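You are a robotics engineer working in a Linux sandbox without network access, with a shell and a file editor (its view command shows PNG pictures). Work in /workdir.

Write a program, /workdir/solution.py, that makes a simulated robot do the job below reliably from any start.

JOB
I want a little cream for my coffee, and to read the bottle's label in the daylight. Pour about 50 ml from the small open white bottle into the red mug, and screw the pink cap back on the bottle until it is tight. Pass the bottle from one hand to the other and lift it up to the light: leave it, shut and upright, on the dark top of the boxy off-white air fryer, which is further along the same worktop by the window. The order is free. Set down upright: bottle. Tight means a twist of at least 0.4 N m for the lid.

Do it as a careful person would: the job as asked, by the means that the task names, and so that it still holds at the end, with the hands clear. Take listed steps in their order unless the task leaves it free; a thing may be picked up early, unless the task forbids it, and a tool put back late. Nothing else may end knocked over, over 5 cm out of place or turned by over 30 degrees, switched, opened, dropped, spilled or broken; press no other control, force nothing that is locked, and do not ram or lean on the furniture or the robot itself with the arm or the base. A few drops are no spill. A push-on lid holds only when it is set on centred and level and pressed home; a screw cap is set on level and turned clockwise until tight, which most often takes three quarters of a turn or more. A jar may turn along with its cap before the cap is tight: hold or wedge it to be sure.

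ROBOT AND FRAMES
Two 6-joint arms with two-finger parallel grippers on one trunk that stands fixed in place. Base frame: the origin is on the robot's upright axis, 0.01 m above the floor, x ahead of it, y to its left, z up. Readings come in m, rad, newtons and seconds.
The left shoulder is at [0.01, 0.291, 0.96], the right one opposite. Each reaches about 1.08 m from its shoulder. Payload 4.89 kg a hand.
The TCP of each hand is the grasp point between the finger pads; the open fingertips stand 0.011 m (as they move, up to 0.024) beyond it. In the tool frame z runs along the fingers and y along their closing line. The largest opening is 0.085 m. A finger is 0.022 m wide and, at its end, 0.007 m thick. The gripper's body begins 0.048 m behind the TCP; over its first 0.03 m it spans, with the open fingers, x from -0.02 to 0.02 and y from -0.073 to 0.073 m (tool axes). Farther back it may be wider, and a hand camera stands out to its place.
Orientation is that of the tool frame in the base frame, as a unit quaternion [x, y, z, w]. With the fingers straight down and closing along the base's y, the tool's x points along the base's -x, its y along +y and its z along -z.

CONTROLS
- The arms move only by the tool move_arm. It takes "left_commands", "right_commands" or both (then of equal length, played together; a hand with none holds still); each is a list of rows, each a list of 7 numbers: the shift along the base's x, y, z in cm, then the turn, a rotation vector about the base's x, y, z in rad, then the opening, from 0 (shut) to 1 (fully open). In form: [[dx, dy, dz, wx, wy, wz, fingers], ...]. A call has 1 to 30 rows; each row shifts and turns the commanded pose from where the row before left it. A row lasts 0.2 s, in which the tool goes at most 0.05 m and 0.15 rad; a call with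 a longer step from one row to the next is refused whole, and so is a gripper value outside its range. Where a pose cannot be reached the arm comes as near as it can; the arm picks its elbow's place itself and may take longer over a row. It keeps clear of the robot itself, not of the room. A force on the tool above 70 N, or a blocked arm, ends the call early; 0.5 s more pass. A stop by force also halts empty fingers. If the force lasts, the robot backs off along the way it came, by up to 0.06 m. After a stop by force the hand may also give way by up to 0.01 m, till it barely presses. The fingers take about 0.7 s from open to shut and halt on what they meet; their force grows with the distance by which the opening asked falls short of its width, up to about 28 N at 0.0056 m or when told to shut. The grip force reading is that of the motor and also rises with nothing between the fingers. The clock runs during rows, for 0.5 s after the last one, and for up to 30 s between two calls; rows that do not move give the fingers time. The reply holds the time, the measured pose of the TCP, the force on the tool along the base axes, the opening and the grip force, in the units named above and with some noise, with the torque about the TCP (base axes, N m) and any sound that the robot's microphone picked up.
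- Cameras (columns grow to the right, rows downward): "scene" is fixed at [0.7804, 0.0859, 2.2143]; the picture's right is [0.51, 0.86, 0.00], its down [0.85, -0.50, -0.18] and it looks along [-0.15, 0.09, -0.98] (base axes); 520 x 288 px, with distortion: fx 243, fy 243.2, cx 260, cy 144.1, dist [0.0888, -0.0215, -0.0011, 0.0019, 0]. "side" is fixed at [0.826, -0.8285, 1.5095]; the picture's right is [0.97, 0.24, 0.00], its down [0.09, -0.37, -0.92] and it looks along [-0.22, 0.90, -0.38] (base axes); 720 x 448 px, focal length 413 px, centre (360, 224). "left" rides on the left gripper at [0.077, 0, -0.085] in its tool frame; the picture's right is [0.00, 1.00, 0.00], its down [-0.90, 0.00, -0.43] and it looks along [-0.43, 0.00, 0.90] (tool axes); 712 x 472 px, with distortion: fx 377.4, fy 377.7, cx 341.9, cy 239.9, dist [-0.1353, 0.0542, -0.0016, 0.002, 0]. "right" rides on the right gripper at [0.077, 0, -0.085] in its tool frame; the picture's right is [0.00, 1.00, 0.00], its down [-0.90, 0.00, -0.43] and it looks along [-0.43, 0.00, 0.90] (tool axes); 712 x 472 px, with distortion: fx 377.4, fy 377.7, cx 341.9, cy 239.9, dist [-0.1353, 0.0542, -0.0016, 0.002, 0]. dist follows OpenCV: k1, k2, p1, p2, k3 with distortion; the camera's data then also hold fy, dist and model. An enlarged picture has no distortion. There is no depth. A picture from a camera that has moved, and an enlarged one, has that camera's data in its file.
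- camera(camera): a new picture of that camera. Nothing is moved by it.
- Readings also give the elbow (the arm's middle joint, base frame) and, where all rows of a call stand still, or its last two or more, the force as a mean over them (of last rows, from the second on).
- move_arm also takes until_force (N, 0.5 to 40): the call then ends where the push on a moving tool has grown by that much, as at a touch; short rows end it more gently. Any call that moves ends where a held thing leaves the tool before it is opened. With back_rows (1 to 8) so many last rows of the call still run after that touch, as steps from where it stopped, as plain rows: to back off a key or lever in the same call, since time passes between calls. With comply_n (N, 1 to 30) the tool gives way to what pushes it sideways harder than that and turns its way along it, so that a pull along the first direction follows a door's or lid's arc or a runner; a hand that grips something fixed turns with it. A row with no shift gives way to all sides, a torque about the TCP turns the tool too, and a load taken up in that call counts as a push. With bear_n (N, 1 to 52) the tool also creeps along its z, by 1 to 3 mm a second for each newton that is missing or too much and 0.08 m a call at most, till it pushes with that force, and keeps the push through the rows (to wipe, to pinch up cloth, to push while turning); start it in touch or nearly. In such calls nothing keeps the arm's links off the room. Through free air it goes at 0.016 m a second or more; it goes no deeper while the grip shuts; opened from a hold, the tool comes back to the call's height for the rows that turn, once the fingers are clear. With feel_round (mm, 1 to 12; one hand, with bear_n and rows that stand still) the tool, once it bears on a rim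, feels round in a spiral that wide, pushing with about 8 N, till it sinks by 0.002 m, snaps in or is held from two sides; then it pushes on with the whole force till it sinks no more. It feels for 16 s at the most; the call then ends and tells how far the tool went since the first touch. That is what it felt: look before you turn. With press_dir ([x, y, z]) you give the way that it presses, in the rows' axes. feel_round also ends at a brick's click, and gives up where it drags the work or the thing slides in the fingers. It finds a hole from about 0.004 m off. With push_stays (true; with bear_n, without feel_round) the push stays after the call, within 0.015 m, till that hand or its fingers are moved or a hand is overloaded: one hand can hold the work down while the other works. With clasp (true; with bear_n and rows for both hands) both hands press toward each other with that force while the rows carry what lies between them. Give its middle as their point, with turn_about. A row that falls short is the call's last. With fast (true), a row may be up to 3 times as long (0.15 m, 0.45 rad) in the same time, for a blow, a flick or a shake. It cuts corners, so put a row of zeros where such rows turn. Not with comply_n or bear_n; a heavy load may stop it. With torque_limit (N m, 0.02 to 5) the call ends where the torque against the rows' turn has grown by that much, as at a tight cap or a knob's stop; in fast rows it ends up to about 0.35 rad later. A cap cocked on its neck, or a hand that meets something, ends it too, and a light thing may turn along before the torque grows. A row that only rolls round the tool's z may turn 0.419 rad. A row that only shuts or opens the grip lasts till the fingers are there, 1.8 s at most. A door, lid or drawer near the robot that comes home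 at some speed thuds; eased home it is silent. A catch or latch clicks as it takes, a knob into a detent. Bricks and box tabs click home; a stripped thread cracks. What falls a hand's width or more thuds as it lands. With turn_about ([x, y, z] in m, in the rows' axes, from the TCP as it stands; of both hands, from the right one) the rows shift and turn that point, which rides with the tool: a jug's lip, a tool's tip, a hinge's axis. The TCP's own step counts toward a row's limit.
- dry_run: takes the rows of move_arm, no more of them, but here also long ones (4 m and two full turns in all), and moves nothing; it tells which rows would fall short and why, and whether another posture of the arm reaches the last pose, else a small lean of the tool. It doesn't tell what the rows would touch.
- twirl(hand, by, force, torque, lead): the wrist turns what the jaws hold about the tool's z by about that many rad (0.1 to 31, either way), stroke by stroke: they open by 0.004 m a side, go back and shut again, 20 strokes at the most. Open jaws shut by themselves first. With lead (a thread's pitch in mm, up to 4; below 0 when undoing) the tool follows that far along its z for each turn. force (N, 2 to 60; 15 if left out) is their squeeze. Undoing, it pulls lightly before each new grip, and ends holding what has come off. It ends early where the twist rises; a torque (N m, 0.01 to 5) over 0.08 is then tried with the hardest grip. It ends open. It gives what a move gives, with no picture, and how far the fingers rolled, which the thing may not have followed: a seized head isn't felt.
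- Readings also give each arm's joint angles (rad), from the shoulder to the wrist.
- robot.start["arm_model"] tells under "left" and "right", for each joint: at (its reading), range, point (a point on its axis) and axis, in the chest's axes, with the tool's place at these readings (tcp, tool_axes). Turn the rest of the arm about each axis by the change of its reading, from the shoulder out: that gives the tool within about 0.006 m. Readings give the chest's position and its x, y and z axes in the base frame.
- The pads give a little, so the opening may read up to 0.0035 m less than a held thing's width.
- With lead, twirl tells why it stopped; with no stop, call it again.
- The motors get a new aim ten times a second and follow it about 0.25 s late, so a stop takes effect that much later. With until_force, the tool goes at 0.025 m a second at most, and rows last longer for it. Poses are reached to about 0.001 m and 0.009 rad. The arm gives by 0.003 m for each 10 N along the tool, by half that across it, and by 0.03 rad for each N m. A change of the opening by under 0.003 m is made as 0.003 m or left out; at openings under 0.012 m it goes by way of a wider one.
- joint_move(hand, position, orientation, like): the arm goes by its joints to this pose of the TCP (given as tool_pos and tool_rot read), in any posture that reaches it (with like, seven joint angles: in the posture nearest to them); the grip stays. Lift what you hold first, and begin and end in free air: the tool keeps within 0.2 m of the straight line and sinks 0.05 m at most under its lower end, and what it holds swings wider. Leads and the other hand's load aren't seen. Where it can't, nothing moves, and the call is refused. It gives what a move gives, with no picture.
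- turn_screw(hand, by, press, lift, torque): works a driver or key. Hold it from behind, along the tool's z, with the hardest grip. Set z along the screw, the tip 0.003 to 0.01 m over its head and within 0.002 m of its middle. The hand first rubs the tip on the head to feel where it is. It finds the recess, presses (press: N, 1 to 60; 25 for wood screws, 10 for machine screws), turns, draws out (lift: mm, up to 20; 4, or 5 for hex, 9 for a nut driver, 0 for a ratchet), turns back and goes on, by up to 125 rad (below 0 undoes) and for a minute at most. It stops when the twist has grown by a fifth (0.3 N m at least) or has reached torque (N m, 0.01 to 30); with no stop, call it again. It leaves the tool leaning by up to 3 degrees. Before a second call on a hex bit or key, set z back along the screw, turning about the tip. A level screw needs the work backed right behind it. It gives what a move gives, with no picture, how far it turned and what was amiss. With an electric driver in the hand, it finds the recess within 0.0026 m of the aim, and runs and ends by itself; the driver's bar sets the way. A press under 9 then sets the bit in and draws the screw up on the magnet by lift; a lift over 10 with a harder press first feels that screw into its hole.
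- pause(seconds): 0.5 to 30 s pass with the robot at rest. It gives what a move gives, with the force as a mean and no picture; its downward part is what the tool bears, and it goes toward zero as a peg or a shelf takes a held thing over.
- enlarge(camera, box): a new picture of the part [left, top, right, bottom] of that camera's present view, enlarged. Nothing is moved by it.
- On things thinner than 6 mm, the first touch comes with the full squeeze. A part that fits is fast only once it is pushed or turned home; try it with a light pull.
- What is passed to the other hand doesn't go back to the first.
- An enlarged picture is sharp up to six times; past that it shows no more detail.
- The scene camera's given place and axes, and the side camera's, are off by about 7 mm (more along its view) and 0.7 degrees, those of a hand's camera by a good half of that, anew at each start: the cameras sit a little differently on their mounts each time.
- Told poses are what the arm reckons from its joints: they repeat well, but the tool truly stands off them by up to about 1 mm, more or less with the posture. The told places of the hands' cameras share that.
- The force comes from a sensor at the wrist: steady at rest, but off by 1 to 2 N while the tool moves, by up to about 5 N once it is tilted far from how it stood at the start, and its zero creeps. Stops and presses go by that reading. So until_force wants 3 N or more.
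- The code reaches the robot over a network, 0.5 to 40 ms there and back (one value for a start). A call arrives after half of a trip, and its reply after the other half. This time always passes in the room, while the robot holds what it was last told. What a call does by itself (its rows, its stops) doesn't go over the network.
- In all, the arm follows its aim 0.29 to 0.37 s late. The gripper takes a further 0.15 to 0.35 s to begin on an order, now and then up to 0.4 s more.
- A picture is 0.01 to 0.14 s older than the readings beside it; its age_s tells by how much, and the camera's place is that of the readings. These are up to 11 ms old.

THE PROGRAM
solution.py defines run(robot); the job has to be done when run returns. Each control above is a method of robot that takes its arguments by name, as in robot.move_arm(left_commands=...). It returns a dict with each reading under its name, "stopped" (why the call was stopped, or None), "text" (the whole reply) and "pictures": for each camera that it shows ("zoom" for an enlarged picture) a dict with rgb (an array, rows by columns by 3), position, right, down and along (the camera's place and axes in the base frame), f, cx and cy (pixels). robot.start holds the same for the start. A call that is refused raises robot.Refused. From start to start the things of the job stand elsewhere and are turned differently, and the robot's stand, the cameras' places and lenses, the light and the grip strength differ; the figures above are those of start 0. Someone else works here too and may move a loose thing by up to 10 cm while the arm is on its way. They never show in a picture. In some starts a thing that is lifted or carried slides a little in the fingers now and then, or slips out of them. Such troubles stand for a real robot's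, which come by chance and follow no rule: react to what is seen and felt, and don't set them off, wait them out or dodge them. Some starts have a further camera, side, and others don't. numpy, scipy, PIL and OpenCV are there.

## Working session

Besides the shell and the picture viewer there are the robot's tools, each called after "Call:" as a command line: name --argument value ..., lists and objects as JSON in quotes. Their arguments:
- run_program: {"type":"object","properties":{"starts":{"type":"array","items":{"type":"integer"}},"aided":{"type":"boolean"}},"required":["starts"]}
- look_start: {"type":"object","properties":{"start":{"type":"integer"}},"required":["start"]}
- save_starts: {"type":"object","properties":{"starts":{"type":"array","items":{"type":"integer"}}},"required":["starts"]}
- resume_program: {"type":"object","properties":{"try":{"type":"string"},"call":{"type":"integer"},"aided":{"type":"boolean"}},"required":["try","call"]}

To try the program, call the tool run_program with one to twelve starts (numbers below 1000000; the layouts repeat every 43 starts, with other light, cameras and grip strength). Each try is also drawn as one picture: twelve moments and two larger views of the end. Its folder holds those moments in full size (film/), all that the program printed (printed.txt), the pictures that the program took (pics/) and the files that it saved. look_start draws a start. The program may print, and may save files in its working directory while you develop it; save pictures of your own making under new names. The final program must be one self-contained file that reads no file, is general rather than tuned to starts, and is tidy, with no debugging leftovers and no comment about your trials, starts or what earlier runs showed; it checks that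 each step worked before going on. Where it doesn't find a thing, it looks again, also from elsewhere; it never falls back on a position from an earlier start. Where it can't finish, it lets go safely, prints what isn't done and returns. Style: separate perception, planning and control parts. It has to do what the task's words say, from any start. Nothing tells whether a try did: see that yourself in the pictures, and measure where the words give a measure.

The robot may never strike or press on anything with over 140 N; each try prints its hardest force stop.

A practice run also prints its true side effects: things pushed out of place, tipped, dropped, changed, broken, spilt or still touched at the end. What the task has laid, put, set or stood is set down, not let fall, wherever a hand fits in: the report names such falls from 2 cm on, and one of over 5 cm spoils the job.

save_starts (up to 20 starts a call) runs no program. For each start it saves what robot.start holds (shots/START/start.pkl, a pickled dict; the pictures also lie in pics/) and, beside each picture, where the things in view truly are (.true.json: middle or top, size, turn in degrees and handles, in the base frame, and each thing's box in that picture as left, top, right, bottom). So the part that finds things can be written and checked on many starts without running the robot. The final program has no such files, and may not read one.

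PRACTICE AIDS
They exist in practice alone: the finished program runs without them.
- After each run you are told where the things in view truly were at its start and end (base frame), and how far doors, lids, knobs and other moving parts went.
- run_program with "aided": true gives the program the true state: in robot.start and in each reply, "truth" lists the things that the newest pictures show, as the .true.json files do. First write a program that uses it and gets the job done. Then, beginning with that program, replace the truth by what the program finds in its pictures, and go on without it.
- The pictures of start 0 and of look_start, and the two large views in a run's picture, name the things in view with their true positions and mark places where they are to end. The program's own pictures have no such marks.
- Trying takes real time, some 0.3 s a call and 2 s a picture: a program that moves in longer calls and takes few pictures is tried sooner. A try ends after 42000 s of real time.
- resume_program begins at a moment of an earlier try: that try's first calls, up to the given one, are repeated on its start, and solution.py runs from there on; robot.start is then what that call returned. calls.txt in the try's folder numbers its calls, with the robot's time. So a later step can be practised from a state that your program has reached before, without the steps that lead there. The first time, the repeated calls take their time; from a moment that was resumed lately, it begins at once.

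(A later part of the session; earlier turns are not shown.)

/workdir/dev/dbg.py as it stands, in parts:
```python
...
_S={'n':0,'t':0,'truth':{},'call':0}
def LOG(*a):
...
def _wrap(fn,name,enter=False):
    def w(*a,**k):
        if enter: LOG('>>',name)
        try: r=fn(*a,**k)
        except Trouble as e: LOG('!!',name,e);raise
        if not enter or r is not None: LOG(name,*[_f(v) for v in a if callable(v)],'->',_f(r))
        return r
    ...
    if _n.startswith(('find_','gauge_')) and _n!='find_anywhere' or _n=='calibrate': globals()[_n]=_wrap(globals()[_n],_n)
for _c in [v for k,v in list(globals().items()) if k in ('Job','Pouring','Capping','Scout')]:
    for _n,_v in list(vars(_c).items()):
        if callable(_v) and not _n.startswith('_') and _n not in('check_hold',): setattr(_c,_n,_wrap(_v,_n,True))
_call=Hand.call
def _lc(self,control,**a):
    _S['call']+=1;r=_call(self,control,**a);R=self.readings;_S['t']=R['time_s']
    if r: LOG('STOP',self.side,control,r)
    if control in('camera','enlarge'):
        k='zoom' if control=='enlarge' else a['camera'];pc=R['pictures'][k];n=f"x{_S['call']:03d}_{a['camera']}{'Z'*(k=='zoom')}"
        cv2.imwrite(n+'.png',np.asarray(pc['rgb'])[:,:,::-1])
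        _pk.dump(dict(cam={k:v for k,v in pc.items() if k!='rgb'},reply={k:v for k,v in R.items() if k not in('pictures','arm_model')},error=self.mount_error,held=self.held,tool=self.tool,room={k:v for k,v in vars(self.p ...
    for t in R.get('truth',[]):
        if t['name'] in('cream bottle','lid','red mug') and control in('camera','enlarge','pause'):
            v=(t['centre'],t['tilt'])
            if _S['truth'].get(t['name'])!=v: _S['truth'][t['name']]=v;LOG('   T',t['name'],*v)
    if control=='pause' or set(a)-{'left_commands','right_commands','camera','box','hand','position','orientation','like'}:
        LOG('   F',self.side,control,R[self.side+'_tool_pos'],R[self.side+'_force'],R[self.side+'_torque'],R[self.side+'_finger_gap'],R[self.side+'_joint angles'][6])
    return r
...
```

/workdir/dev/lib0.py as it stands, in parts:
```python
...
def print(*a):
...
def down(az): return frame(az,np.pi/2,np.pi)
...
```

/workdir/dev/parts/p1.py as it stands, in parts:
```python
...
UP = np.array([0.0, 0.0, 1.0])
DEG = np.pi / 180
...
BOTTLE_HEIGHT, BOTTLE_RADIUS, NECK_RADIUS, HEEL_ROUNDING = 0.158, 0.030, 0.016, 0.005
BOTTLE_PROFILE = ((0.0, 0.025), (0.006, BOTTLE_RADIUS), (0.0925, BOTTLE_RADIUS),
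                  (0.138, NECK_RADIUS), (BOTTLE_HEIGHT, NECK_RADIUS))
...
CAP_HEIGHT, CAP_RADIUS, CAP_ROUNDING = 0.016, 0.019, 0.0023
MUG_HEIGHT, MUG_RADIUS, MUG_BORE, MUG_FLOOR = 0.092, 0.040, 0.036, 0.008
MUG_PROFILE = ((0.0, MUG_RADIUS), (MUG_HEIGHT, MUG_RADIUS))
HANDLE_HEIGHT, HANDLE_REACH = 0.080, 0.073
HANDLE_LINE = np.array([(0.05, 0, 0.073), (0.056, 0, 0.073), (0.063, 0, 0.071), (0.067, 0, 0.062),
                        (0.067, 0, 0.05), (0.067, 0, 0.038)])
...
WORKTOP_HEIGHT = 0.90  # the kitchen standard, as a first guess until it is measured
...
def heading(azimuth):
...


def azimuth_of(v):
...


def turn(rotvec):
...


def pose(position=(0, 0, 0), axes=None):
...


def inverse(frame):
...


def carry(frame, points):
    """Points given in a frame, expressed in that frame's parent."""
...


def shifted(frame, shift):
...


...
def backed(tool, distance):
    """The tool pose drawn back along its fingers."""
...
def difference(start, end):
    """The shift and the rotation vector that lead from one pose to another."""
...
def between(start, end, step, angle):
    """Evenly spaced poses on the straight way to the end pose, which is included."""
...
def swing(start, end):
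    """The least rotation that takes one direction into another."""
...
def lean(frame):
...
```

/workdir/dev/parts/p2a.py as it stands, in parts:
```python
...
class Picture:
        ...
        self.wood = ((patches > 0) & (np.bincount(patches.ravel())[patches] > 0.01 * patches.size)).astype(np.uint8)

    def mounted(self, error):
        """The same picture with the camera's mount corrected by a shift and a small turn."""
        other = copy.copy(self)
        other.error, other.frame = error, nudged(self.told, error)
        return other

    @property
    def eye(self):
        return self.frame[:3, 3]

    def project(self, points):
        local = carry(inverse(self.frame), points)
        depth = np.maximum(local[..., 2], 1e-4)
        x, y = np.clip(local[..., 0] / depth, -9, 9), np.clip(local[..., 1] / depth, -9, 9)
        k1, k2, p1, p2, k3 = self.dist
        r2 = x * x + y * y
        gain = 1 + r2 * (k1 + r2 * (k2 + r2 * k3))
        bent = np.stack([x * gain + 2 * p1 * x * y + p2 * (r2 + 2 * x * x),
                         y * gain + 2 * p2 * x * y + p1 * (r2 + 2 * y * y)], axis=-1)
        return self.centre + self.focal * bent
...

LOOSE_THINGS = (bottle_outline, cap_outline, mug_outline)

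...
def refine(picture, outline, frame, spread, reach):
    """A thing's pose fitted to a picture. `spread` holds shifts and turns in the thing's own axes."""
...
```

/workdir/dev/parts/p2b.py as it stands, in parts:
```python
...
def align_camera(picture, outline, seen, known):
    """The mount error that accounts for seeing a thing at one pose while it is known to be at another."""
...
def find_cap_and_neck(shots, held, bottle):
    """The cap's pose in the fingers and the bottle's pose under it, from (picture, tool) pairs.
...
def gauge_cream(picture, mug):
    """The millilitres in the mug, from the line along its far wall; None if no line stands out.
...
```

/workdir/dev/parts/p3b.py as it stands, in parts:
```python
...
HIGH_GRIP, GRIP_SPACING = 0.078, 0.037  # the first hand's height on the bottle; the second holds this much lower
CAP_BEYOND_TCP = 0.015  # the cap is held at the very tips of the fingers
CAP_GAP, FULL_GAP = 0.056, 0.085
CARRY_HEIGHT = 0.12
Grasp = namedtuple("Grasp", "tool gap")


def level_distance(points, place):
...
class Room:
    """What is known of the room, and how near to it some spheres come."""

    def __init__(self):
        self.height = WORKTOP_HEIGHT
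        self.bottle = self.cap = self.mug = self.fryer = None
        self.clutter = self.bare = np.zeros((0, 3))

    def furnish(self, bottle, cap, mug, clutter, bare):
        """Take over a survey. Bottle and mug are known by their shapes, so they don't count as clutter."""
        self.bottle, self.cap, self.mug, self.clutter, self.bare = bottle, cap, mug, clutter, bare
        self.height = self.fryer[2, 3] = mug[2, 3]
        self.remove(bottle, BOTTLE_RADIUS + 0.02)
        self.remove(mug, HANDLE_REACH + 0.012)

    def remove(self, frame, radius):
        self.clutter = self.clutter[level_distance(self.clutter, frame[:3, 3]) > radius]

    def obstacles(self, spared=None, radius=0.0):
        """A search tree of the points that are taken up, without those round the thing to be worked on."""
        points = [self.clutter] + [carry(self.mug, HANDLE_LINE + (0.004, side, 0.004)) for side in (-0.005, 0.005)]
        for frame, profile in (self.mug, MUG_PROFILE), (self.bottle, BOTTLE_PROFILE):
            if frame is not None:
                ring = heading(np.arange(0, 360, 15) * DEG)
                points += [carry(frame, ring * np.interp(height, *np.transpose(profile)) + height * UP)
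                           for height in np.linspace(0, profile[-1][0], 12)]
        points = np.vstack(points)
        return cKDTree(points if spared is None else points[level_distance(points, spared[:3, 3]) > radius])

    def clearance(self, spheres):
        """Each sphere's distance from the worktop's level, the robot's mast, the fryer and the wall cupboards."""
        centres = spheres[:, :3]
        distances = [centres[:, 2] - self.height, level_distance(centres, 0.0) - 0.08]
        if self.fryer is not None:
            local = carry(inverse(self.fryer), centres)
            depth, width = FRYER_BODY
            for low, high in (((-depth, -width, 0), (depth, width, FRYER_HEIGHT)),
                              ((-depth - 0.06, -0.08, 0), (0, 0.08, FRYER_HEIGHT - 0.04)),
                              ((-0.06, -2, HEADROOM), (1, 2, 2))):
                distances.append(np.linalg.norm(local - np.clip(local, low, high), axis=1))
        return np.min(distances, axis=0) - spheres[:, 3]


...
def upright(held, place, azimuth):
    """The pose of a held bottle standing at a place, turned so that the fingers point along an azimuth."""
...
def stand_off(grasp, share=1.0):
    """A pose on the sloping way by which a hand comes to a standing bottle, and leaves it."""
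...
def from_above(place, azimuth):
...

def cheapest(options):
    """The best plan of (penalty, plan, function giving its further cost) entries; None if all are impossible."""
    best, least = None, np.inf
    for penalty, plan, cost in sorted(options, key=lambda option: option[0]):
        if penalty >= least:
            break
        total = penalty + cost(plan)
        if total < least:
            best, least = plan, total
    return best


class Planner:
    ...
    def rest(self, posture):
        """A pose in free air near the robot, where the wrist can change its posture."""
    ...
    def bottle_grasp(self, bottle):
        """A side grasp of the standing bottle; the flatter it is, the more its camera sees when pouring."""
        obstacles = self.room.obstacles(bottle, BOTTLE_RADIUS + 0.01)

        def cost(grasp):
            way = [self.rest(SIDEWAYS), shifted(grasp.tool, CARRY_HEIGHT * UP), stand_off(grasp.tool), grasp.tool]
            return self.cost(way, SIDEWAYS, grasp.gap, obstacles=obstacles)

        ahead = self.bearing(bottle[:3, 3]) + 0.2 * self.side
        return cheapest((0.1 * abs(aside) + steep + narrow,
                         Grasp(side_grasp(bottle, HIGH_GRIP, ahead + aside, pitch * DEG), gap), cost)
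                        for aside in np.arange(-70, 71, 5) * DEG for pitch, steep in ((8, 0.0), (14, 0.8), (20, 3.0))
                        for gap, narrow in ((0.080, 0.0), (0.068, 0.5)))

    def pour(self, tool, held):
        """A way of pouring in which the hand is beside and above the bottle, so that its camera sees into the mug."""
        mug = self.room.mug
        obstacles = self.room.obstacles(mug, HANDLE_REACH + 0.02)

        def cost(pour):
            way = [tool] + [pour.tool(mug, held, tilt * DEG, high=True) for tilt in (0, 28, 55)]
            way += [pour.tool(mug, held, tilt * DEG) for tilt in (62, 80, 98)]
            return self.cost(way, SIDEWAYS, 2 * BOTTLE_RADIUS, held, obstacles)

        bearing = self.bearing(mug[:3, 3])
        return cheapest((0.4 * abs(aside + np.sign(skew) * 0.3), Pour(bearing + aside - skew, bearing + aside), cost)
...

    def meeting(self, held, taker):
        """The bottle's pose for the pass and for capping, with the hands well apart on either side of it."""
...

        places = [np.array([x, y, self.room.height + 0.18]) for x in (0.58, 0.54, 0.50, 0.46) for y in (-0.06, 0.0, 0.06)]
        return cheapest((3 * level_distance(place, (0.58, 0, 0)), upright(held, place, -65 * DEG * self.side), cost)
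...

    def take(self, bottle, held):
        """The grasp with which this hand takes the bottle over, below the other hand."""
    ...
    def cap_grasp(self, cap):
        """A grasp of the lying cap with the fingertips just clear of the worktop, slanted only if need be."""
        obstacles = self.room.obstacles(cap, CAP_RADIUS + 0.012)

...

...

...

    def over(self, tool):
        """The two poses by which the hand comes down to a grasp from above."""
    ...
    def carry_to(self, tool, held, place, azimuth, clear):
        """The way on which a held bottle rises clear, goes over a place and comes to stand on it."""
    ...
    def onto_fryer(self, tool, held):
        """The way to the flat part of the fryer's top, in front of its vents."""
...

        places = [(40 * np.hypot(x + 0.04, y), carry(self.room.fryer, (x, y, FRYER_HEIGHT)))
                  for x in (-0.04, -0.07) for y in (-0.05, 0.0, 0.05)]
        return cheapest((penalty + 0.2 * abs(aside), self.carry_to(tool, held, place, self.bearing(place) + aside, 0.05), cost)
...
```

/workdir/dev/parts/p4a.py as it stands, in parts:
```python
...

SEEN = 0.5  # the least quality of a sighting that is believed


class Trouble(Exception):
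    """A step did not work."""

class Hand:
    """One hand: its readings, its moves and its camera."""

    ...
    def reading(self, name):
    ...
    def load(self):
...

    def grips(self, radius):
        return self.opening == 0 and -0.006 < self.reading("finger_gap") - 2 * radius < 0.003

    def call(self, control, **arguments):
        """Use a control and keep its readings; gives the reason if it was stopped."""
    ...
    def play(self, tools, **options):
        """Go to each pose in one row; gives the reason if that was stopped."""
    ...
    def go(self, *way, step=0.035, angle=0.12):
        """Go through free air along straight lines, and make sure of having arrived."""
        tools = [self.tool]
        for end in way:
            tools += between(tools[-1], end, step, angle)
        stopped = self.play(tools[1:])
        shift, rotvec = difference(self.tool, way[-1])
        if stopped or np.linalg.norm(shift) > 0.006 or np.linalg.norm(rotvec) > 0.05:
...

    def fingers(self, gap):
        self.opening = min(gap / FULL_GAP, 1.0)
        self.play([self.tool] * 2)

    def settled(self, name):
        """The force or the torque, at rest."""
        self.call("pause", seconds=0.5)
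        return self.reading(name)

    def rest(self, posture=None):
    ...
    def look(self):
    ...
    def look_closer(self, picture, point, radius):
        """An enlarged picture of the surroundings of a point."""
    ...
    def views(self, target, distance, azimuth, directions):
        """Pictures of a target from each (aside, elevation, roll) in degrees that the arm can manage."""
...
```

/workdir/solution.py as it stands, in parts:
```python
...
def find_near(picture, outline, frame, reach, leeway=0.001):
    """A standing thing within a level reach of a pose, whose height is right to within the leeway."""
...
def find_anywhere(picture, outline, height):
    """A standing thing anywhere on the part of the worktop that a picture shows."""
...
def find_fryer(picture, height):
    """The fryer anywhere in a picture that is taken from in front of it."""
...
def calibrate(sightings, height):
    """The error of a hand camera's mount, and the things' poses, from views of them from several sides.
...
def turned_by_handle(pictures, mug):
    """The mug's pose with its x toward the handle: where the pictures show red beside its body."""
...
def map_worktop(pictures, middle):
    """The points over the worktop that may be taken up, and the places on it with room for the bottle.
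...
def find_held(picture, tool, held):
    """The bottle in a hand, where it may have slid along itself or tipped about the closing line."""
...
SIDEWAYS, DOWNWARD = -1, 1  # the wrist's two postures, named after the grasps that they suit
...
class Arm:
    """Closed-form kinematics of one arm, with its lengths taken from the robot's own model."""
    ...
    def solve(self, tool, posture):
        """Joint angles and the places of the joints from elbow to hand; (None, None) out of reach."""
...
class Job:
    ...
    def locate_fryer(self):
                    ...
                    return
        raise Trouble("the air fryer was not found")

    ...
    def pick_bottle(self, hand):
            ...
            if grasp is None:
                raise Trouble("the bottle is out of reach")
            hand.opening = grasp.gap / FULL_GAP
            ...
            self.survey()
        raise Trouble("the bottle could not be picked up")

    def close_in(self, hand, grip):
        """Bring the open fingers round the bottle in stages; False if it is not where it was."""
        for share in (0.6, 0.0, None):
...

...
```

View /tmp/m.png

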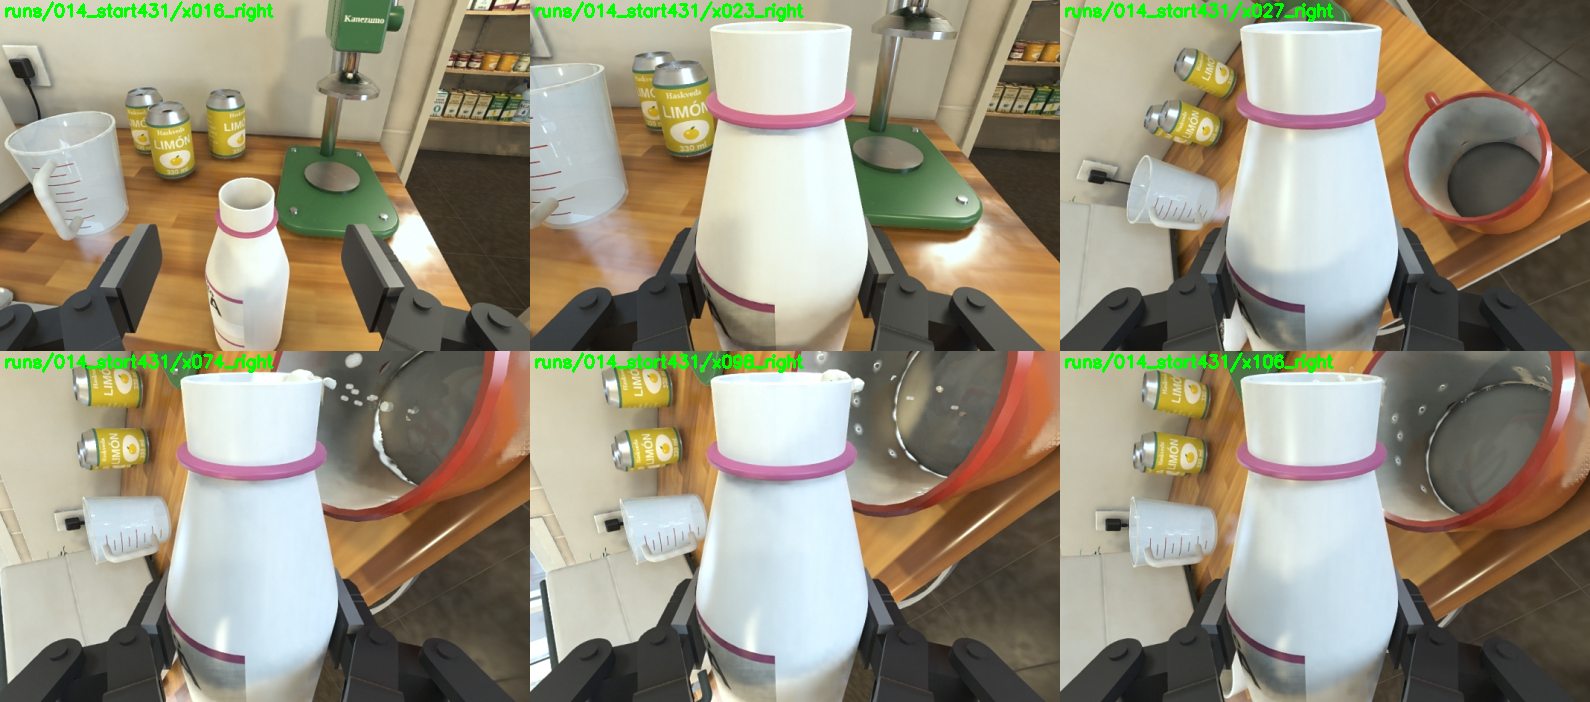

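```bash
cd /workdir && python3 - <<'EOF'
import re
def sub(f,a,b,n=1):
    s=open(f).read(); assert s.count(a)>=1,(f,a); open(f,'w').write(s.replace(a,b) if n==0 else s.replace(a,b,n))
sub('dev/parts/p2a.py',"LOOSE_THINGS = (bottle_outline, cap_outline, mug_outline)","BOTTLE, CAP, MUG = bottle_outline, cap_outline, mug_outline  # a thing goes by its outline")
f='dev/parts/p3b.py'
s=open(f).read()
a=s.index('    def __init__(self):\n        self.height');b=s.index('    def clearance(self')
s=s[:a]+'''    def __init__(self):
        self.height, self.fryer = WORKTOP_HEIGHT, None
        self.things = dict.fromkeys((BOTTLE, CAP, MUG))  # the poses of those that stand on the worktop
        self.clutter = self.bare = np.zeros((0, 3))

    def furnish(self, frames, clutter, bare):
        """Take over a survey. The things are known by their shapes, so they don't count as clutter."""
        self.things, self.bare = {thing: frames[thing] for thing in self.things}, bare
        for thing, frame in self.things.items():
            clutter = clutter[level_distance(clutter, frame[:3, 3]) > SURROUNDS[thing]]
        self.clutter = clutter
        self.correct(frames)

    def correct(self, frames):
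        """Take over better measured places for the things that have stayed where they were."""
        for thing, frame in self.things.items():
            if level_distance(frame[:3, 3], frames[thing][:3, 3]) < UNMOVED:
                self.things[thing] = pose(frames[thing][:3, 3], frame[:3, :3])
        self.height = self.fryer[2, 3] = frames[MUG][2, 3]

    def obstacles(self, spared=None):
        """A search tree of the points that are taken up, without the thing to be worked on."""
        points, ring = [self.clutter], heading(np.arange(0, 360, 15) * DEG)
        for thing, frame in self.things.items():
            if thing is not spared:
                heights, radii = np.transpose(PROFILES[thing])
                points += [carry(frame, ring * np.interp(height, heights, radii) + height * UP)
                           for height in np.linspace(0, heights[-1], 12)]
        if spared is not MUG:
            points += [carry(self.things[MUG], HANDLE_LINE + (0.004, side, 0.004)) for side in (-0.005, 0.005)]
        return cKDTree(np.vstack(points))

'''+s[b:]
s=s.replace('''Grasp = namedtuple("Grasp", "tool gap")
''','''PASS_HEIGHT = 0.18
UNMOVED = 0.009  # a thing that is seen this near to its known place has not been moved
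PROFILES = {BOTTLE: BOTTLE_PROFILE, CAP: CAP_PROFILE, MUG: MUG_PROFILE}
SURROUNDS = {BOTTLE: BOTTLE_RADIUS + 0.02, CAP: CAP_RADIUS + 0.012, MUG: HANDLE_REACH + 0.015}
Grasp = namedtuple("Grasp", "tool gap")
''')
s=s.replace("self.room.obstacles(bottle, BOTTLE_RADIUS + 0.01)","self.room.obstacles(BOTTLE)").replace("self.room.obstacles(cap, CAP_RADIUS + 0.012)","self.room.obstacles(CAP)")
s=s.replace('''        mug = self.room.mug
        obstacles = self.room.obstacles(mug, HANDLE_REACH + 0.02)
''','''        mug, obstacles = self.room.things[MUG], self.room.obstacles(MUG)
''')
s=s.replace("self.room.height + 0.18])","self.room.height + PASS_HEIGHT])")
s=s.replace('''def cheapest(options):''','''def on_neck(tool, held, bottle, height):
    """The tool pose, rolled as it is, that has the held cap's lower edge at a height on the bottle's axis."""
    cap = tool @ held
    return pose(carry(bottle, height * UP), swing(cap[:3, 2], bottle[:3, 2]) @ cap[:3, :3]) @ inverse(held)


def screwing(tool, axis, angle, shift=np.zeros(3)):
    """The poses by which a tool turns clockwise about a frame's z while it is shifted."""
    shares = np.linspace(0, 1, int(abs(angle) / 0.14) + 2)[1:]
    return [shifted(axis @ pose(axes=turn(-share * angle * UP)) @ inverse(axis) @ tool, share * shift)
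            for share in shares]


def cheapest(options):''')
s=s.replace('''    def meeting(self, held, taker):''','''    def glances(self, held, place):
        """Poses in which the camera sees a place on the worktop past the held bottle."""
        for distance, aside in (0.30, 30), (0.30, -30), (0.22, 35), (0.22, -35), (0.40, 25), (0.40, -25):
            foot = place + PASS_HEIGHT * UP - distance * heading(self.bearing(place))
            tool = upright(held, foot, self.bearing(place) + aside * DEG) @ inverse(held)
            if np.isfinite(self.cost([tool], SIDEWAYS, held=held)):
                yield tool

    def waiting(self, held):
        """A pose in which the bottle is held upright, out of the other arm's way."""
        foot = np.array([0.50, 0.24 * self.side, self.room.height + PASS_HEIGHT])
        return upright(held, foot, -25 * DEG * self.side) @ inverse(held)

    def meeting(self, held, taker):''')
s=s.replace("for x in (-0.04, -0.07) for y","for x in (-0.04, -0.06, -0.08) for y")
s+='''
    def onto_worktop(self, tool, held, place):
        """The way to a free place on the worktop."""
        obstacles = self.room.obstacles()

        def cost(way):
            return self.cost(way + [stand_off(way[-1])], SIDEWAYS, obstacles=obstacles)

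        return cheapest((0.2 * abs(aside), self.carry_to(tool, held, place, self.bearing(place) + aside, CARRY_HEIGHT), cost)
                        for aside in np.arange(-60, 61, 10) * DEG)
'''
open(f,'w').write(s)
sub('dev/parts/p1.py',"MUG_HEIGHT, MUG_RADIUS, MUG_BORE","CAP_PROFILE = ((0.0, CAP_RADIUS), (CAP_HEIGHT, CAP_RADIUS))\nMUG_HEIGHT, MUG_RADIUS, MUG_BORE")
f='dev/parts/p4a.py'
sub(f,'''class Hand:''','''class Slipped(Trouble):
    """What a hand held has slid too far in its fingers, or out of them."""

    def __init__(self, hand):
        super().__init__(f"the {hand.side} hand's load slipped")
        self.hand = hand


class Hand:''')
sub(f,'''SEEN = 0.5  # the least quality of a sighting that is believed
''','''SEEN = 0.5  # the least quality of a sighting that is believed
TOUCH = 3.0  # the rise of the force, in N, that tells of a touch
''')
sub(f,'''    def grips(self''','''    @property
    def roll(self):
        """The last joint's angle, counted clockwise as seen from behind the hand."""
        return -self.plan.arm.sense * self.reading("joint angles")[6]

    def grips(self''')
sub(f,'''        """Go through free air along straight lines, and make sure of having arrived."""
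        tools = [self.tool]
        for end in way:
            tools += between(tools[-1], end, step, angle)
        stopped = self.play(tools[1:])
''','''        """Go through free air along straight lines, and make sure of having arrived with the load."""
        tools, gap = [self.tool], self.reading("finger_gap")
        for end in way:
            tools += between(tools[-1], end, step, angle)
        stopped = self.play(tools[1:])
        if self.held is not None and self.reading("finger_gap") < gap - 0.004:
            raise Slipped(self)
''')
sub(f,'''    def fingers(self, gap):
        self.opening = min(gap / FULL_GAP, 1.0)
        self.play([self.tool] * 2)

    def settled(self, name):
        """The force or the torque, at rest."""
        self.call("pause", seconds=0.5)
        return self.reading(name)
''','''    def lower_until_touch(self, end):
        """Go down toward a pose in small steps; False if nothing bears against the hand on the way."""
        self.wait(0.5)
        free = self.reading("force")[2]
        return any(self.play([tool]) or self.reading("force")[2] - free > TOUCH
                   for tool in between(self.tool, end, 0.0015, 0.05))

    def shut(self):
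        self.opening = 0.0
        self.play([self.tool] * 2)

    def open(self, gap=FULL_GAP):
        self.opening, self.held = gap / FULL_GAP, None
        for _ in range(3):
            self.play([self.tool] * 2)
            if self.reading("finger_gap") > gap - 0.005:
                return
        raise Trouble(f"the {self.side} hand did not open")

    def wait(self, seconds):
        self.call("pause", seconds=seconds)
''')
EOF
cat > dev/parts/p4b.py <<'EOF'


class Scout:
    """Finds the things, and keeps what is known of the room up to date."""

    def __init__(self, room, hand):
        self.room, self.hand = room, hand
        self.sightings = []  # all that the surveying hand's calibration rests on

    def locate_fryer(self, hand):
        room = self.room
        for bearing in np.array([15, -25, 50, 0, -40]) * DEG:
            lookout = 0.82 * heading(bearing) + (room.height + 0.22) * UP
            for picture in hand.views(lookout, 0.55, bearing, [(-8, 38, 180)]):
                sighting = find_fryer(picture, room.height)
                if sighting.quality > 1.5 * SEEN:
                    room.fryer = sighting.frame
                    hand.rest()
                    return
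        raise Trouble("the air fryer was not found")

    def survey(self):
        """Find the things on the worktop, measure its height and the camera's mount, and map the clutter."""
        room, hand = self.room, self.hand
        known = [frame[:3, 3] for frame in room.things.values() if frame is not None]
        lookouts = [0.76 * heading(bearing * DEG) + room.height * UP for bearing in (-14, -55, 15, -35, -14, -70)]
        for lookout in known[:1] + lookouts:
            for overview in hand.views(lookout + 0.05 * UP, 0.56, azimuth_of(lookout) + 6 * DEG, [(0, 54, 180)]):
                glimpses = self.spot([overview], 0.8 * SEEN)
                if glimpses and self.survey_closely(overview, [sighting.frame[:3, 3] for *_, sighting in glimpses]):
                    return
        raise Trouble("the things were not all found standing on the worktop")

    def spot(self, pictures, quality):
        sightings = [(picture, thing, find_anywhere(picture, thing, self.room.height))
                     for picture in pictures for thing in self.room.things]
        return [entry for entry in sightings if entry[2].quality > quality]

    def survey_closely(self, overview, places):
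        room, hand = self.room, self.hand
        middle = (np.min(places, axis=0) + np.max(places, axis=0)) / 2
        pictures = list(hand.views(middle + 0.05 * UP, 0.38, azimuth_of(middle) + 10 * DEG,
                                   [(-20, 50, 260), (0, 32, 180), (25, 70, 100)]))
        sightings = [entry for entry in self.sightings if entry[1] not in room.things] + self.spot(pictures, SEEN)
        error, frames = calibrate(sightings, room.height)
        if len(pictures) < 2 or not all(thing in frames for thing in room.things):
            return False
        self.sightings, hand.mount_error = sightings, error
        pictures = [picture.mounted(error) for picture in (overview, *pictures)]
        frames[MUG] = turned_by_handle(pictures, frames[MUG])
        room.furnish(frames, *map_worktop(pictures, np.append(middle[:2], frames[MUG][2, 3])))
        return True

    def confirm(self, hand, thing):
        """Whether a thing is still in its place; if so, the close view also improves the calibration."""
        picture, known = hand.look(), self.room.things[thing]
        if hand is not self.hand:
            return self.align(hand, picture, thing, known)
        sighting = find_near(picture, thing, known, 0.012)
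        if sighting.quality < SEEN or level_distance(sighting.frame[:3, 3], known[:3, 3]) > UNMOVED:
            return False
        sightings = self.sightings + [(picture, thing, sighting)]
        error, frames = calibrate(sightings, self.room.height)
        if frames:
            self.sightings, hand.mount_error = sightings, error
            self.room.correct(frames)
        return bool(frames)

    @staticmethod
    def align(hand, picture, thing, known):
        """Whether a hand sees a thing at a known pose; a camera that is not calibrated yet is set by it."""
        sighting = find_near(picture, thing, known, 0.02, leeway=0.005)
        if sighting.quality > SEEN and not hand.mount_error.any():
            hand.mount_error = align_camera(picture, thing, sighting.frame, known)
        return sighting.quality > SEEN

    def track(self, picture, thing, reach, quality):
        """Follow a thing within a reach of its known place; False if it is not seen there."""
        known = self.room.things[thing]
        sighting = find_near(picture, thing, known, reach)
        if sighting.quality > quality:
            self.room.things[thing] = pose((*sighting.frame[:2, 3], self.room.height), known[:3, :3])
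        return sighting.quality > quality

    def seek_mug(self, hand):
        """Find the mug again with the hand that holds the bottle."""
        for tool in hand.plan.glances(hand.held, self.room.things[MUG][:3, 3]):
            hand.go(tool)
            picture = hand.look()
            if self.track(picture, MUG, 0.15, 1.2 * SEEN):
                self.room.things[MUG] = turned_by_handle([picture], self.room.things[MUG])
                return
        raise Trouble("the mug was not found again")


class Carrier:
    """Picks the bottle up, watches how it is held, passes it on and sets it down."""

    def __init__(self, scout, hand):
        self.scout, self.room = scout, scout.room
        self.hand = hand  # the one that has the bottle, or is to pick it up
        self.home = None  # the place where the bottle last stood
        self.gap = FULL_GAP  # the opening for which there is room at that place

    def hold(self):
        """See to it that the bottle is in the hand and clear of the worktop."""
        hand, room = self.hand, self.room
        for _ in range(6):
            if hand.held is not None:
                return
            grasp = hand.plan.bottle_grasp(room.things[BOTTLE])
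            if grasp is None:
                raise Trouble("the bottle is out of reach")
            self.gap, hand.opening = grasp.gap, grasp.gap / FULL_GAP
            hand.rest(SIDEWAYS)
            hand.go(stand_off(grasp.tool, 1.5), stand_off(grasp.tool))
            if not (self.close_in(inverse(room.things[BOTTLE]) @ grasp.tool) and self.lift_off()):
                self.start_over()
        raise Trouble("the bottle could not be picked up")

    def start_over(self):
        self.hand.go(stand_off(self.hand.tool))
        self.hand.rest()
        self.scout.survey()

    def close_in(self, grip):
        """Bring the open fingers round the bottle in stages; False if it is not where it was."""
        hand, things = self.hand, self.room.things
        if not self.scout.confirm(hand, BOTTLE):
            return False
        for share in 0.6, 0.0:
            hand.go(stand_off(things[BOTTLE] @ grip, share), step=0.015)
            if not self.scout.track(hand.look(), BOTTLE, 0.012, 0.8 * SEEN):
                return False
        return np.linalg.norm(difference(hand.tool, things[BOTTLE] @ grip)[0]) < 0.005

    def lift_off(self):
        """Grip the bottle and raise it by stages; if it slips, let it go again where it stood."""
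        hand, grasp = self.hand, self.hand.tool
        bottle = self.room.things.pop(BOTTLE)
        hand.shut()
        hand.held, self.home = inverse(grasp) @ bottle, bottle[:3, 3]
        try:
            for height in 0.012, 0.03, 0.06, CARRY_HEIGHT:
                hand.go(shifted(grasp, height * UP), step=0.012)
                self.check(margin=0.005)
        except Slipped:
            self.put_back()
        return hand.held is not None

    def measure(self, picture):
        """See how the bottle sits in the fingers."""
        hand = self.hand
        sighting = find_held(picture, hand.tool, hand.held)
        if sighting.quality > 0.6 * SEEN:
            hand.held = inverse(hand.tool) @ sighting.frame

    def check(self, margin=0.0):
        """Make sure that the fingers are still well on the bottle's straight part; gives the picture."""
        picture = self.hand.look()
        self.measure(picture)
        grip = inverse(self.hand.held)
        if not (self.hand.grips(BOTTLE_RADIUS) and grip[2, 3] < HIGHEST_GRIP - margin and -0.5 < grip[2, 2] < 0.04):
            raise Slipped(self.hand)
        return picture

    def put_back(self, place=None):
        """Stand the bottle on the worktop, at its last place unless another is given."""
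        hand, place = self.hand, self.home if place is None else place
        hand.wait(1.0)
        if hand.reading("finger_gap") < NECK_RADIUS:
            hand.open(self.gap)
        else:
            self.measure(hand.look())
            if level_distance(hand.tool[:3, 3], place) > 0.02:
                self.bring(hand.plan.onto_worktop(hand.tool, hand.held, place))
            self.set_down(place, self.gap)
        self.room.things[BOTTLE] = pose(place)

    def bring(self, way):
        """Carry the bottle until it is over the way's end; gives the place under it."""
        if way is None:
            raise Trouble("the place for the bottle is out of reach")
        place = (way[-1] @ self.hand.held)[:3, 3]
        self.hand.go(*way[1:-1], step=0.025)
        self.measure(self.hand.look())
        return place

    def set_down(self, place, gap):
        """Lower the bottle upright onto the place under it, and let go once that bears it."""
        hand = self.hand
        standing = upright(hand.held, place, azimuth_of(hand.tool[:3, 2])) @ inverse(hand.held)
        if hand.load[2, 3] > place[2] + 0.006:
            hand.go(shifted(standing, 0.006 * UP), step=0.012, angle=0.05)
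        if hand.load[2, 3] > place[2] + 0.002 and not hand.lower_until_touch(shifted(standing, -0.015 * UP)):
            raise Trouble("nothing was felt under the bottle")
        hand.open(gap)

    def pass_to(self, taker):
        """Hand the bottle over in the air; the giver lets go only when the taker has it."""
        giver = self.hand
        meeting = giver.plan.meeting(giver.held, taker.plan)
        if meeting is None:
            raise Trouble("the hands cannot meet")
        taker.opening = 1.0
        taker.rest(SIDEWAYS)
        giver.go(shifted(giver.tool, max(0.0, meeting[2, 3] - giver.load[2, 3]) * UP), meeting @ inverse(giver.held),
                 step=0.025)
        for _ in range(3):
            self.check()
            taker.go(backed(taker.plan.take(giver.load, giver.held), 0.11))
            self.scout.align(taker, taker.look(), BOTTLE, giver.load)
            self.check()
            taker.go(taker.plan.take(giver.load, giver.held), step=0.015)
            taker.shut()
            if taker.grips(BOTTLE_RADIUS):
                self.measure(giver.look())
                taker.held, self.hand = inverse(taker.tool) @ giver.load, taker
                giver.open()
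                giver.go(backed(giver.tool, 0.11), step=0.02)
                self.check()
                giver.rest()
                return
            taker.open()
        raise Trouble("the other hand did not get hold of the bottle")

    def stand_on_fryer(self):
        hand = self.hand
        self.check()
        place = self.bring(hand.plan.onto_fryer(hand.tool, hand.held))
        self.set_down(place, FULL_GAP)
        hand.go(stand_off(hand.tool), step=0.015)
        hand.go(backed(hand.tool, 0.05))
        stands = find_near(hand.look(), BOTTLE, pose(place), 0.02, leeway=0.005).quality > 0.8 * SEEN
        hand.rest()
        if not stands:
            raise Trouble("the bottle is not seen standing on the air fryer")
EOF
cat > dev/parts/p4c.py <<'EOF'


class Pouring:
    """Pours from the held bottle while the hand's camera watches the level in the mug."""

    WANTED, TOLERANCE = 50.0, 4.0  # ml
    YIELD = 8.0 / DEG  # the millilitres that run out of the bottle per radian of further tilt
    FIRST_TILT, LAST_TILT, CUT_OFF = 62 * DEG, 98 * DEG, 14 * DEG

    def __init__(self, carrier):
        self.carrier, self.scout, self.hand = carrier, carrier.scout, carrier.hand
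        self.way, self.tilt, self.poured = None, self.FIRST_TILT, 0.0

    def run(self):
        hand = self.hand
        for _ in range(5):
            self.way = hand.plan.pour(hand.tool, hand.held)
            if self.way is None:
                raise Trouble("the mug is out of reach")
            hand.go(*(self.tool(tilt, high=True) for tilt in APPROACH_TILTS), step=0.025)
            try:
                done = self.scout.track(self.carrier.check(), MUG, 0.03, SEEN) and self.dose()
            finally:
                hand.go(*(self.tool(tilt, high=True) for tilt in APPROACH_TILTS[::-1]), step=0.025)
            if done:
                return
            self.scout.seek_mug(hand)
        raise Trouble("the mug could not be kept in sight")

    def tool(self, tilt, high=False):
        return self.way.tool(self.scout.room.things[MUG], self.hand.held, tilt, high)

    def observe(self, tilt, pace):
        """Go to a tilt and let the cream run; gives whether the mug is in its place, and the level if it is seen."""
        self.hand.go(self.tool(tilt), step=0.015, angle=pace)
        self.hand.wait(1.0)
        picture = self.carrier.check()
        return self.scout.track(picture, MUG, 0.004, 0.4 * SEEN), gauge_cream(picture, self.scout.room.things[MUG])

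    def dose(self):
        """Pour, cut the stream off, measure the calm level and top it up; False if the mug has gone."""
        for _ in range(5):
            in_place, levels = zip(*(self.observe(max(self.tilt - self.CUT_OFF, self.FIRST_TILT), 0.12)
                                     for _ in range(3)))
            if not in_place[-1]:
                return False
            self.poured = np.median([level for level in levels if level is not None] or [self.poured])
            if self.poured > self.WANTED - self.TOLERANCE:
                return True
            if not self.trickle():
                return False
        raise Trouble("the level in the mug could not be made out")

    def trickle(self):
        """Tilt on by ever smaller steps, until the cream that is still under way will make up the rest."""
        gain, step = 0.0, 0.0
        while self.poured + 0.5 * gain < self.WANTED - 1:
            self.tilt += step
            if self.tilt > self.LAST_TILT:
                raise Trouble("the bottle gives no more cream")
            in_place, level = self.observe(self.tilt, 0.02)
            if not in_place:
                return False
            if level is None or level < self.poured - 10:
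                step = 0.4 * DEG
                self.poured += self.YIELD * step
            else:
                gain, self.poured = max(0.0, level - self.poured), level
                step = np.clip(0.3 * (self.WANTED - self.poured - gain) / self.YIELD, 0.15 * DEG, 1.2 * DEG)
        return True


class Capping:
    """Fetches the cap with the free hand and screws it onto the bottle in the other."""

    HOVER, SEATED = BOTTLE_HEIGHT + 0.03, BOTTLE_HEIGHT - 0.007  # heights of the cap's lower edge on the bottle
    FIRST_ROLL, LAST_ROLL = -2.6, 2.65  # the stroke of the wrist
    TIGHT = 0.6  # N m, with a margin over what is asked
    PUSH, GIVE = 3.0, 0.0002  # the push on the cap in N, and how far the hand yields to each newton more

    def __init__(self, carrier, hand):
        self.carrier, self.scout, self.room, self.hand = carrier, carrier.scout, carrier.room, hand
        self.grasp = None  # the pose in which the cap was picked up
        self.on_bottle = False

    @property
    def holder(self):
        return self.carrier.hand

    @property
    def height(self):
        """The height of the held cap's lower edge on the bottle."""
        return (inverse(self.holder.load) @ self.hand.load)[2, 3]

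    def tool(self, height):
        return on_neck(self.hand.tool, self.hand.held, self.holder.load, height)

    def run(self):
        for _ in range(8):
            try:
                if (self.hand.held is not None or self.fetch()) and self.aim() and self.screw_on():
                    return self.let_go()
            except Slipped as slip:
                self.hand.go(shifted(self.hand.tool, 0.04 * UP)) if slip.hand is self.holder else self.lose()
                self.hand.rest()
                if slip.hand is self.holder:
                    raise
        raise Trouble("the cap did not go onto the bottle")

    def lose(self):
        """The cap is no longer in the fingers; it is to be sought where it lay."""
        self.hand.open(CAP_GAP)
        self.room.things[CAP] = pose((*self.grasp[:2, 3], self.room.height))
        self.hand.go(shifted(self.hand.tool, 0.08 * UP))

    def fetch(self):
        """Pick the cap up; False if it is not where it was."""
        hand, things = self.hand, self.room.things
        self.holder.go(self.holder.plan.waiting(self.holder.held), step=0.025)
        grasp = hand.plan.cap_grasp(things[CAP])
        if grasp is None:
            raise Trouble("the cap is out of reach")
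        grip, hand.opening = inverse(things[CAP]) @ grasp, CAP_GAP / FULL_GAP
        hand.rest(DOWNWARD)
        hand.go(hand.plan.over(grasp)[0])
        if not self.close_in(grip):
            hand.go(*hand.plan.over(grasp)[::-1])
            self.scout.survey()
            return False
        self.grasp = hand.tool
        hand.shut()
        hand.held = inverse(self.grasp) @ things.pop(CAP)
        if not hand.grips(CAP_RADIUS):
            raise Slipped(hand)
        for tool in hand.plan.over(self.grasp)[::-1]:
            hand.go(tool, step=0.012)
        hand.rest()
        return True

    def close_in(self, grip):
        hand, things = self.hand, self.room.things
        if not self.scout.confirm(hand, CAP):
            return False
        hand.go(hand.plan.over(things[CAP] @ grip)[1])
        if not self.scout.confirm(hand, CAP):
            return False
        hand.go(things[CAP] @ grip, step=0.008)
        return self.scout.track(hand.look(), CAP, 0.004, 0.8 * SEEN)

    def aim(self):
        """Hold the cap over the mouth and measure both from three sides, winding the wrist back meanwhile."""
        hand, holder = self.hand, self.holder
        meeting = holder.plan.meeting(holder.held, hand.plan)
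        if meeting is None:
            raise Trouble("the hands cannot meet")
        holder.go(meeting @ inverse(holder.held), step=0.025)
        self.carrier.check()
        hand.go(self.tool(self.HOVER + 0.02), self.tool(self.HOVER))
        picture, shots = hand.look(), []
        for roll in self.FIRST_ROLL + np.array([np.pi, np.pi / 2, 0]):
            hand.go(*screwing(hand.tool, holder.load, roll - hand.roll), angle=0.145)
            shots.append((hand.look_closer(picture, carry(holder.load, (self.HOVER - 0.02) * UP), 0.045), hand.tool))
        cap, bottle = find_cap_and_neck(shots, hand.held, holder.load)
        if min(cap.quality, bottle.quality) < 0.5 * SEEN:
            return False
        hand.held, holder.held = cap.frame, inverse(holder.tool) @ bottle.frame
        return True

    def screw_on(self):
        """Set the cap on the neck and turn it tight; if it does not go on straight, take it off again."""
        hand, holder = self.hand, self.holder
        hand.go(self.tool(BOTTLE_HEIGHT + 0.003), step=0.008)
        free = holder.reading("force"), holder.reading("torque")
        if hand.lower_until_touch(self.tool(BOTTLE_HEIGHT - CAP_HEIGHT)) and self.height < self.SEATED:
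            self.on_bottle = True
            turned = self.tighten(*free)
            if turned > np.pi / 2:
                return True
            hand.play(screwing(hand.tool, hand.load, -turned - 0.3))
            self.on_bottle = False
        hand.go(self.tool(self.HOVER), step=0.005)
        return False

    def tighten(self, free_force, free_torque):
        """Turn under a light push until the holding hand feels the twist; gives the angle turned."""
        hand, holder, turned = self.hand, self.holder, 0.0
        while turned < 6 * np.pi:
            twist = (free_torque - holder.reading("torque")) @ holder.load[:3, 2]
            if twist > self.TIGHT:
                return turned
            if hand.roll > self.LAST_ROLL or hand.held[2, 2] > -np.cos(8 * DEG):
                self.grip_anew()
            surplus = free_force - holder.reading("force") - self.PUSH * UP
            angle = 0.27 if twist < 0.15 else 0.07
            stopped = hand.play(screwing(hand.tool, hand.load, angle, np.clip(self.GIVE * surplus, -0.001, 0.001)))
            if stopped or not hand.grips(CAP_RADIUS):
                self.grip_anew()
            turned += angle
        raise Trouble("the cap turns without getting tight")

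    def grip_anew(self):
        """Leave the cap on the neck, wind the wrist back and take the cap squarely from above."""
        hand = self.hand
        cap = self.holder.load @ pose(self.height * UP)
        hand.open(CAP_GAP)
        hand.go(on_neck(hand.tool, SQUARE_CAP_HOLD, cap, 0.0))
        hand.go(*screwing(hand.tool, cap, self.FIRST_ROLL - hand.roll), angle=0.145)
        hand.shut()
        if not hand.grips(CAP_RADIUS):
            raise Trouble("the cap is no longer on the neck")
        hand.held = SQUARE_CAP_HOLD

    def let_go(self):
        """Release the cap, and see that it sits low and straight on the neck."""
        hand, cap = self.hand, self.hand.load
        hand.open(CAP_GAP)
        hand.go(shifted(hand.tool, 0.05 * UP), step=0.015)
        sighting = refine(hand.look(), CAP, cap, np.repeat([0.002, 0.05], 3), 0.004)
        hand.rest()
        if sighting.quality < SEEN or lean(inverse(self.holder.load) @ sighting.frame) > 8 * DEG:
            raise Trouble("the cap is not seen sitting straight on the bottle")

    def put_away(self):
        """Free the hand: leave the cap on the neck, or lay it where it was picked up."""
        hand = self.hand
        if hand.held is not None and not self.on_bottle:
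            hand.rest()
            hand.go(*hand.plan.over(self.grasp), shifted(self.grasp, 0.008 * UP))
            hand.lower_until_touch(self.grasp)
        hand.open(max(CAP_GAP, hand.opening * FULL_GAP))
        hand.go(backed(hand.tool, 0.06))
        hand.rest()


class Job:
    """The order of the steps. The right hand is on the mug's side, the left one on the fryer's."""

    def __init__(self, robot):
        readings, self.room = dict(robot.start), Room()
        self.right, self.left = (Hand(robot, readings, side, self.room) for side in ("right", "left"))
        self.scout = Scout(self.room, self.right)
        self.carrier = Carrier(self.scout, self.right)
        self.pouring, self.capping = Pouring(self.carrier), Capping(self.carrier, self.right)
        self.steps = [("pouring the cream", self.pouring.run),
                      ("passing the bottle to the other hand", lambda: self.carrier.pass_to(self.left)),
                      ("screwing the cap on", self.capping.run),
                      ("standing the bottle on the air fryer", self.carrier.stand_on_fryer)]

    def work(self):
        self.right.rest()
        self.scout.locate_fryer(self.left)
        self.scout.survey()
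        for _ in range(5):
            try:
                while self.steps:
                    self.carrier.hold()
                    self.steps[0][1]()
                    del self.steps[0]
                return
            except Slipped:
                self.carrier.put_back()
                self.carrier.start_over()
        raise Trouble("the bottle keeps slipping")

    def let_go_safely(self):
        pass


def run(robot):
    job = Job(robot)
    try:
        job.work()
        print(f"Done: about {job.pouring.poured:.0f} ml are in the mug, and the shut bottle stands on the air fryer.")
    except Trouble as trouble:
        print(f"Stopped because {trouble}. Not done: {', '.join(name for name, _ in job.steps)}.")
        job.let_go_safely()
EOF
python3 - <<'EOF'
def sub(f,a,b):
    s=open(f).read(); assert s.count(a)>=1,(f,a); open(f,'w').write(s.replace(a,b))
f='/workdir/dev/parts/p3b.py'
sub(f,"CAP_GAP, FULL_GAP","SQUARE_CAP_HOLD = pose((0, 0, CAP_BEYOND_TCP + CAP_HEIGHT / 2), turn((0, np.pi, 0)))\nCAP_GAP, FULL_GAP")
sub(f,"CAP_BEYOND_TCP = ","HIGHEST_GRIP = 0.090  # above this the fingers would come onto the bottle's shoulder\nCAP_BEYOND_TCP = ")
sub(f,"UNMOVED = ","APPROACH_TILTS = np.array([0, 28, 55]) * DEG\nUNMOVED = ")
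sub(f,"[pour.tool(mug, held, tilt * DEG, high=True) for tilt in (0, 28, 55)]","[pour.tool(mug, held, tilt, high=True) for tilt in APPROACH_TILTS]")
f='/workdir/dev/dbg.py'
sub(f,"('Job','Pouring','Capping','Scout')","('Job','Pouring','Capping','Scout','Carrier')")
sub(f,"if callable(_v) and not _n.startswith('_') and _n not in('check_hold',)","if callable(_v) and not isinstance(_v,staticmethod) and not _n.startswith('_') and _n not in('check','measure','tool','track','spot','observe','hold')")
sub(f,"room={k:v for k,v in vars(self.plan.room).items() if k not in('clutter','bare')}","room=dict(height=self.plan.room.height,fryer=self.plan.room.fryer,**{k.__name__[:-8]:v for k,v in self.plan.room.things.items()}),helds={h.side:h.held for h in _H})")
sub(f,"_call=Hand.call\n","_call=Hand.call;_H=[]\n")
sub(f,"    _S['call']+=1;","    if self not in _H:_H.append(self)\n    _S['call']+=1;")
s=open(f).read()
a=s.index("    if control=='pause' or set(a)")
s=s[:a]+'''    import sys as _sy
    fr=_sy._getframe();names=[]
    while fr: names.append(fr.f_code.co_name);fr=fr.f_back
    if {'tighten','lower_until_touch','shut','open'}&set(names):
        LOG('   F',self.side,control,np.round(np.array(R[self.side+'_tool_pos'])*1000,1).tolist(),'R',R['right_force'],R['right_torque'][2],R['right_finger_gap'],'L',R['left_force'],R['left_torque'][2],R['left_finger_gap'],'roll',round(self.roll,2))
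    if control not in('camera','enlarge'):
        for l in R.get('text','').splitlines():
            if any(w in l.lower() for w in('sound','heard','thud','click','crack','short','micro')): LOG('TEXT',l[:200])
    return r
Hand.call=_lc
_obs=Pouring.observe
def _o(self,tilt,pace):
    _S['mute']=1
    try: r=_obs(self,tilt,pace)
    finally: _S['mute']=0
    LOG('OBS',round(tilt/DEG,1),r[0],None if r[1] is None else round(r[1],1),'q',_S.get('q'),'grip',round(inverse(self.hand.held)[2,3]*1000,1));return r
Pouring.observe=_o
'''
s=s.replace("        if not enter or r is not None:","        if _S.get('mute'):\n            if name=='find_near':_S['q']=round(r.quality,2)\n        elif not enter or r is not None:")
s=s.replace("and control in('camera','enlarge','pause'):","and control in('camera','enlarge','pause') and not(_S.get('mute') and t['name']=='cream bottle'):")
open(f,'w').write(s)
EOF
cat > dev/build.sh <<'EOF'
#!/bin/bash
# build.sh [final] [extra files]
cd /workdir
python3 - "$@" <<'PY'
import sys,glob
s='\n\n\n'.join(open(f).read().strip('\n') for f in sorted(glob.glob('dev/parts/p*.py')))+'\n'
if sys.argv[1:2]!=['final']: s+=''.join(open(f).read() for f in ['dev/dbg.py']+sys.argv[1:])
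open('solution.py','w').write(s);compile(s,'s','exec');exec(s,{})
PY
EOF
chmod +x dev/build.sh; dev/build.sh; python3 -c "
import pickle,solution as s
S=pickle.load(open('shots/0/start.pkl','rb'));print(s.Arm(S,'right').sense,s.Arm(S,'left').sense)
for side in ('right','left'):
  A=s.Arm(S,side);T=s.from_above([.58,0,1.28],0);print(A.solve(T,1)[0][6],A.solve(s.screwing(T,s.pose([.58,0,1]),.3)[-1],1)[0][6])"
```

```text
Traceback (most recent call last):
  File "<stdin>", line 4, in <module>
  File "s", line 1561
    _pk.dump(dict(cam={k:v for k,v in pc.items() if k!='rgb'},reply={k:v for k,v in R.items() if k not in('pictures','arm_model')},error=self.mount_error,held=self.held,tool=self.tool,room=dict(height=self.plan.room.height,fryer=self.plan.room.fryer,**{k.__name__[:-8]:v for k,v in self.plan.room.things.items()}),helds={h.side:h.held for h in _H})),open(n+'.pkl','wb'))
                                                                                                                                                                                                                                                                                                                                                                                 ^
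SyntaxError: unmatched ')'
Traceback (most recent call last):
  File "<string>", line 2, in <module>
    import pickle,solution as s
  File "/workdir/solution.py", line 1561
    _pk.dump(dict(cam={k:v for k,v in pc.items() if k!='rgb'},reply={k:v for k,v in R.items() if k not in('pictures','arm_model')},error=self.mount_error,held=self.held,tool=self.tool,room=dict(height=self.plan.room.height,fryer=self.plan.room.fryer,**{k.__name__[:-8]:v for k,v in self.plan.room.things.items()}),helds={h.side:h.held for h in _H})),open(n+'.pkl','wb'))
                                                                                                                                                                                                                                                                                                                                                                                 ^
SyntaxError: unmatched ')'
```

```bash
cd /workdir && sed -i "s/for h in _H})),open/for h in _H}),open/" dev/dbg.py && dev/build.sh; python3 -c "
import pickle,solution as s
S=pickle.load(open('shots/0/start.pkl','rb'));print(s.Arm(S,'right').sense,s.Arm(S,'left').sense)
for side in ('right','left'):
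  A=s.Arm(S,side);T=s.from_above([.58,0,1.28],0);print(A.solve(T,1)[0][6],A.solve(s.screwing(T,s.pose([.58,0,1]),.3)[-1],1)[0][6])"
```

```text
1.0 -1.0
0.4776639625217316 0.7776639625217316
0.4777356496822521 0.17773564968225206
```

```bash
cd /workdir && sed -i 's/return -self.plan.arm.sense \* self.reading/return self.plan.arm.sense * self.reading/' dev/parts/p4a.py && dev/build.sh
```

```text
(no output)
```

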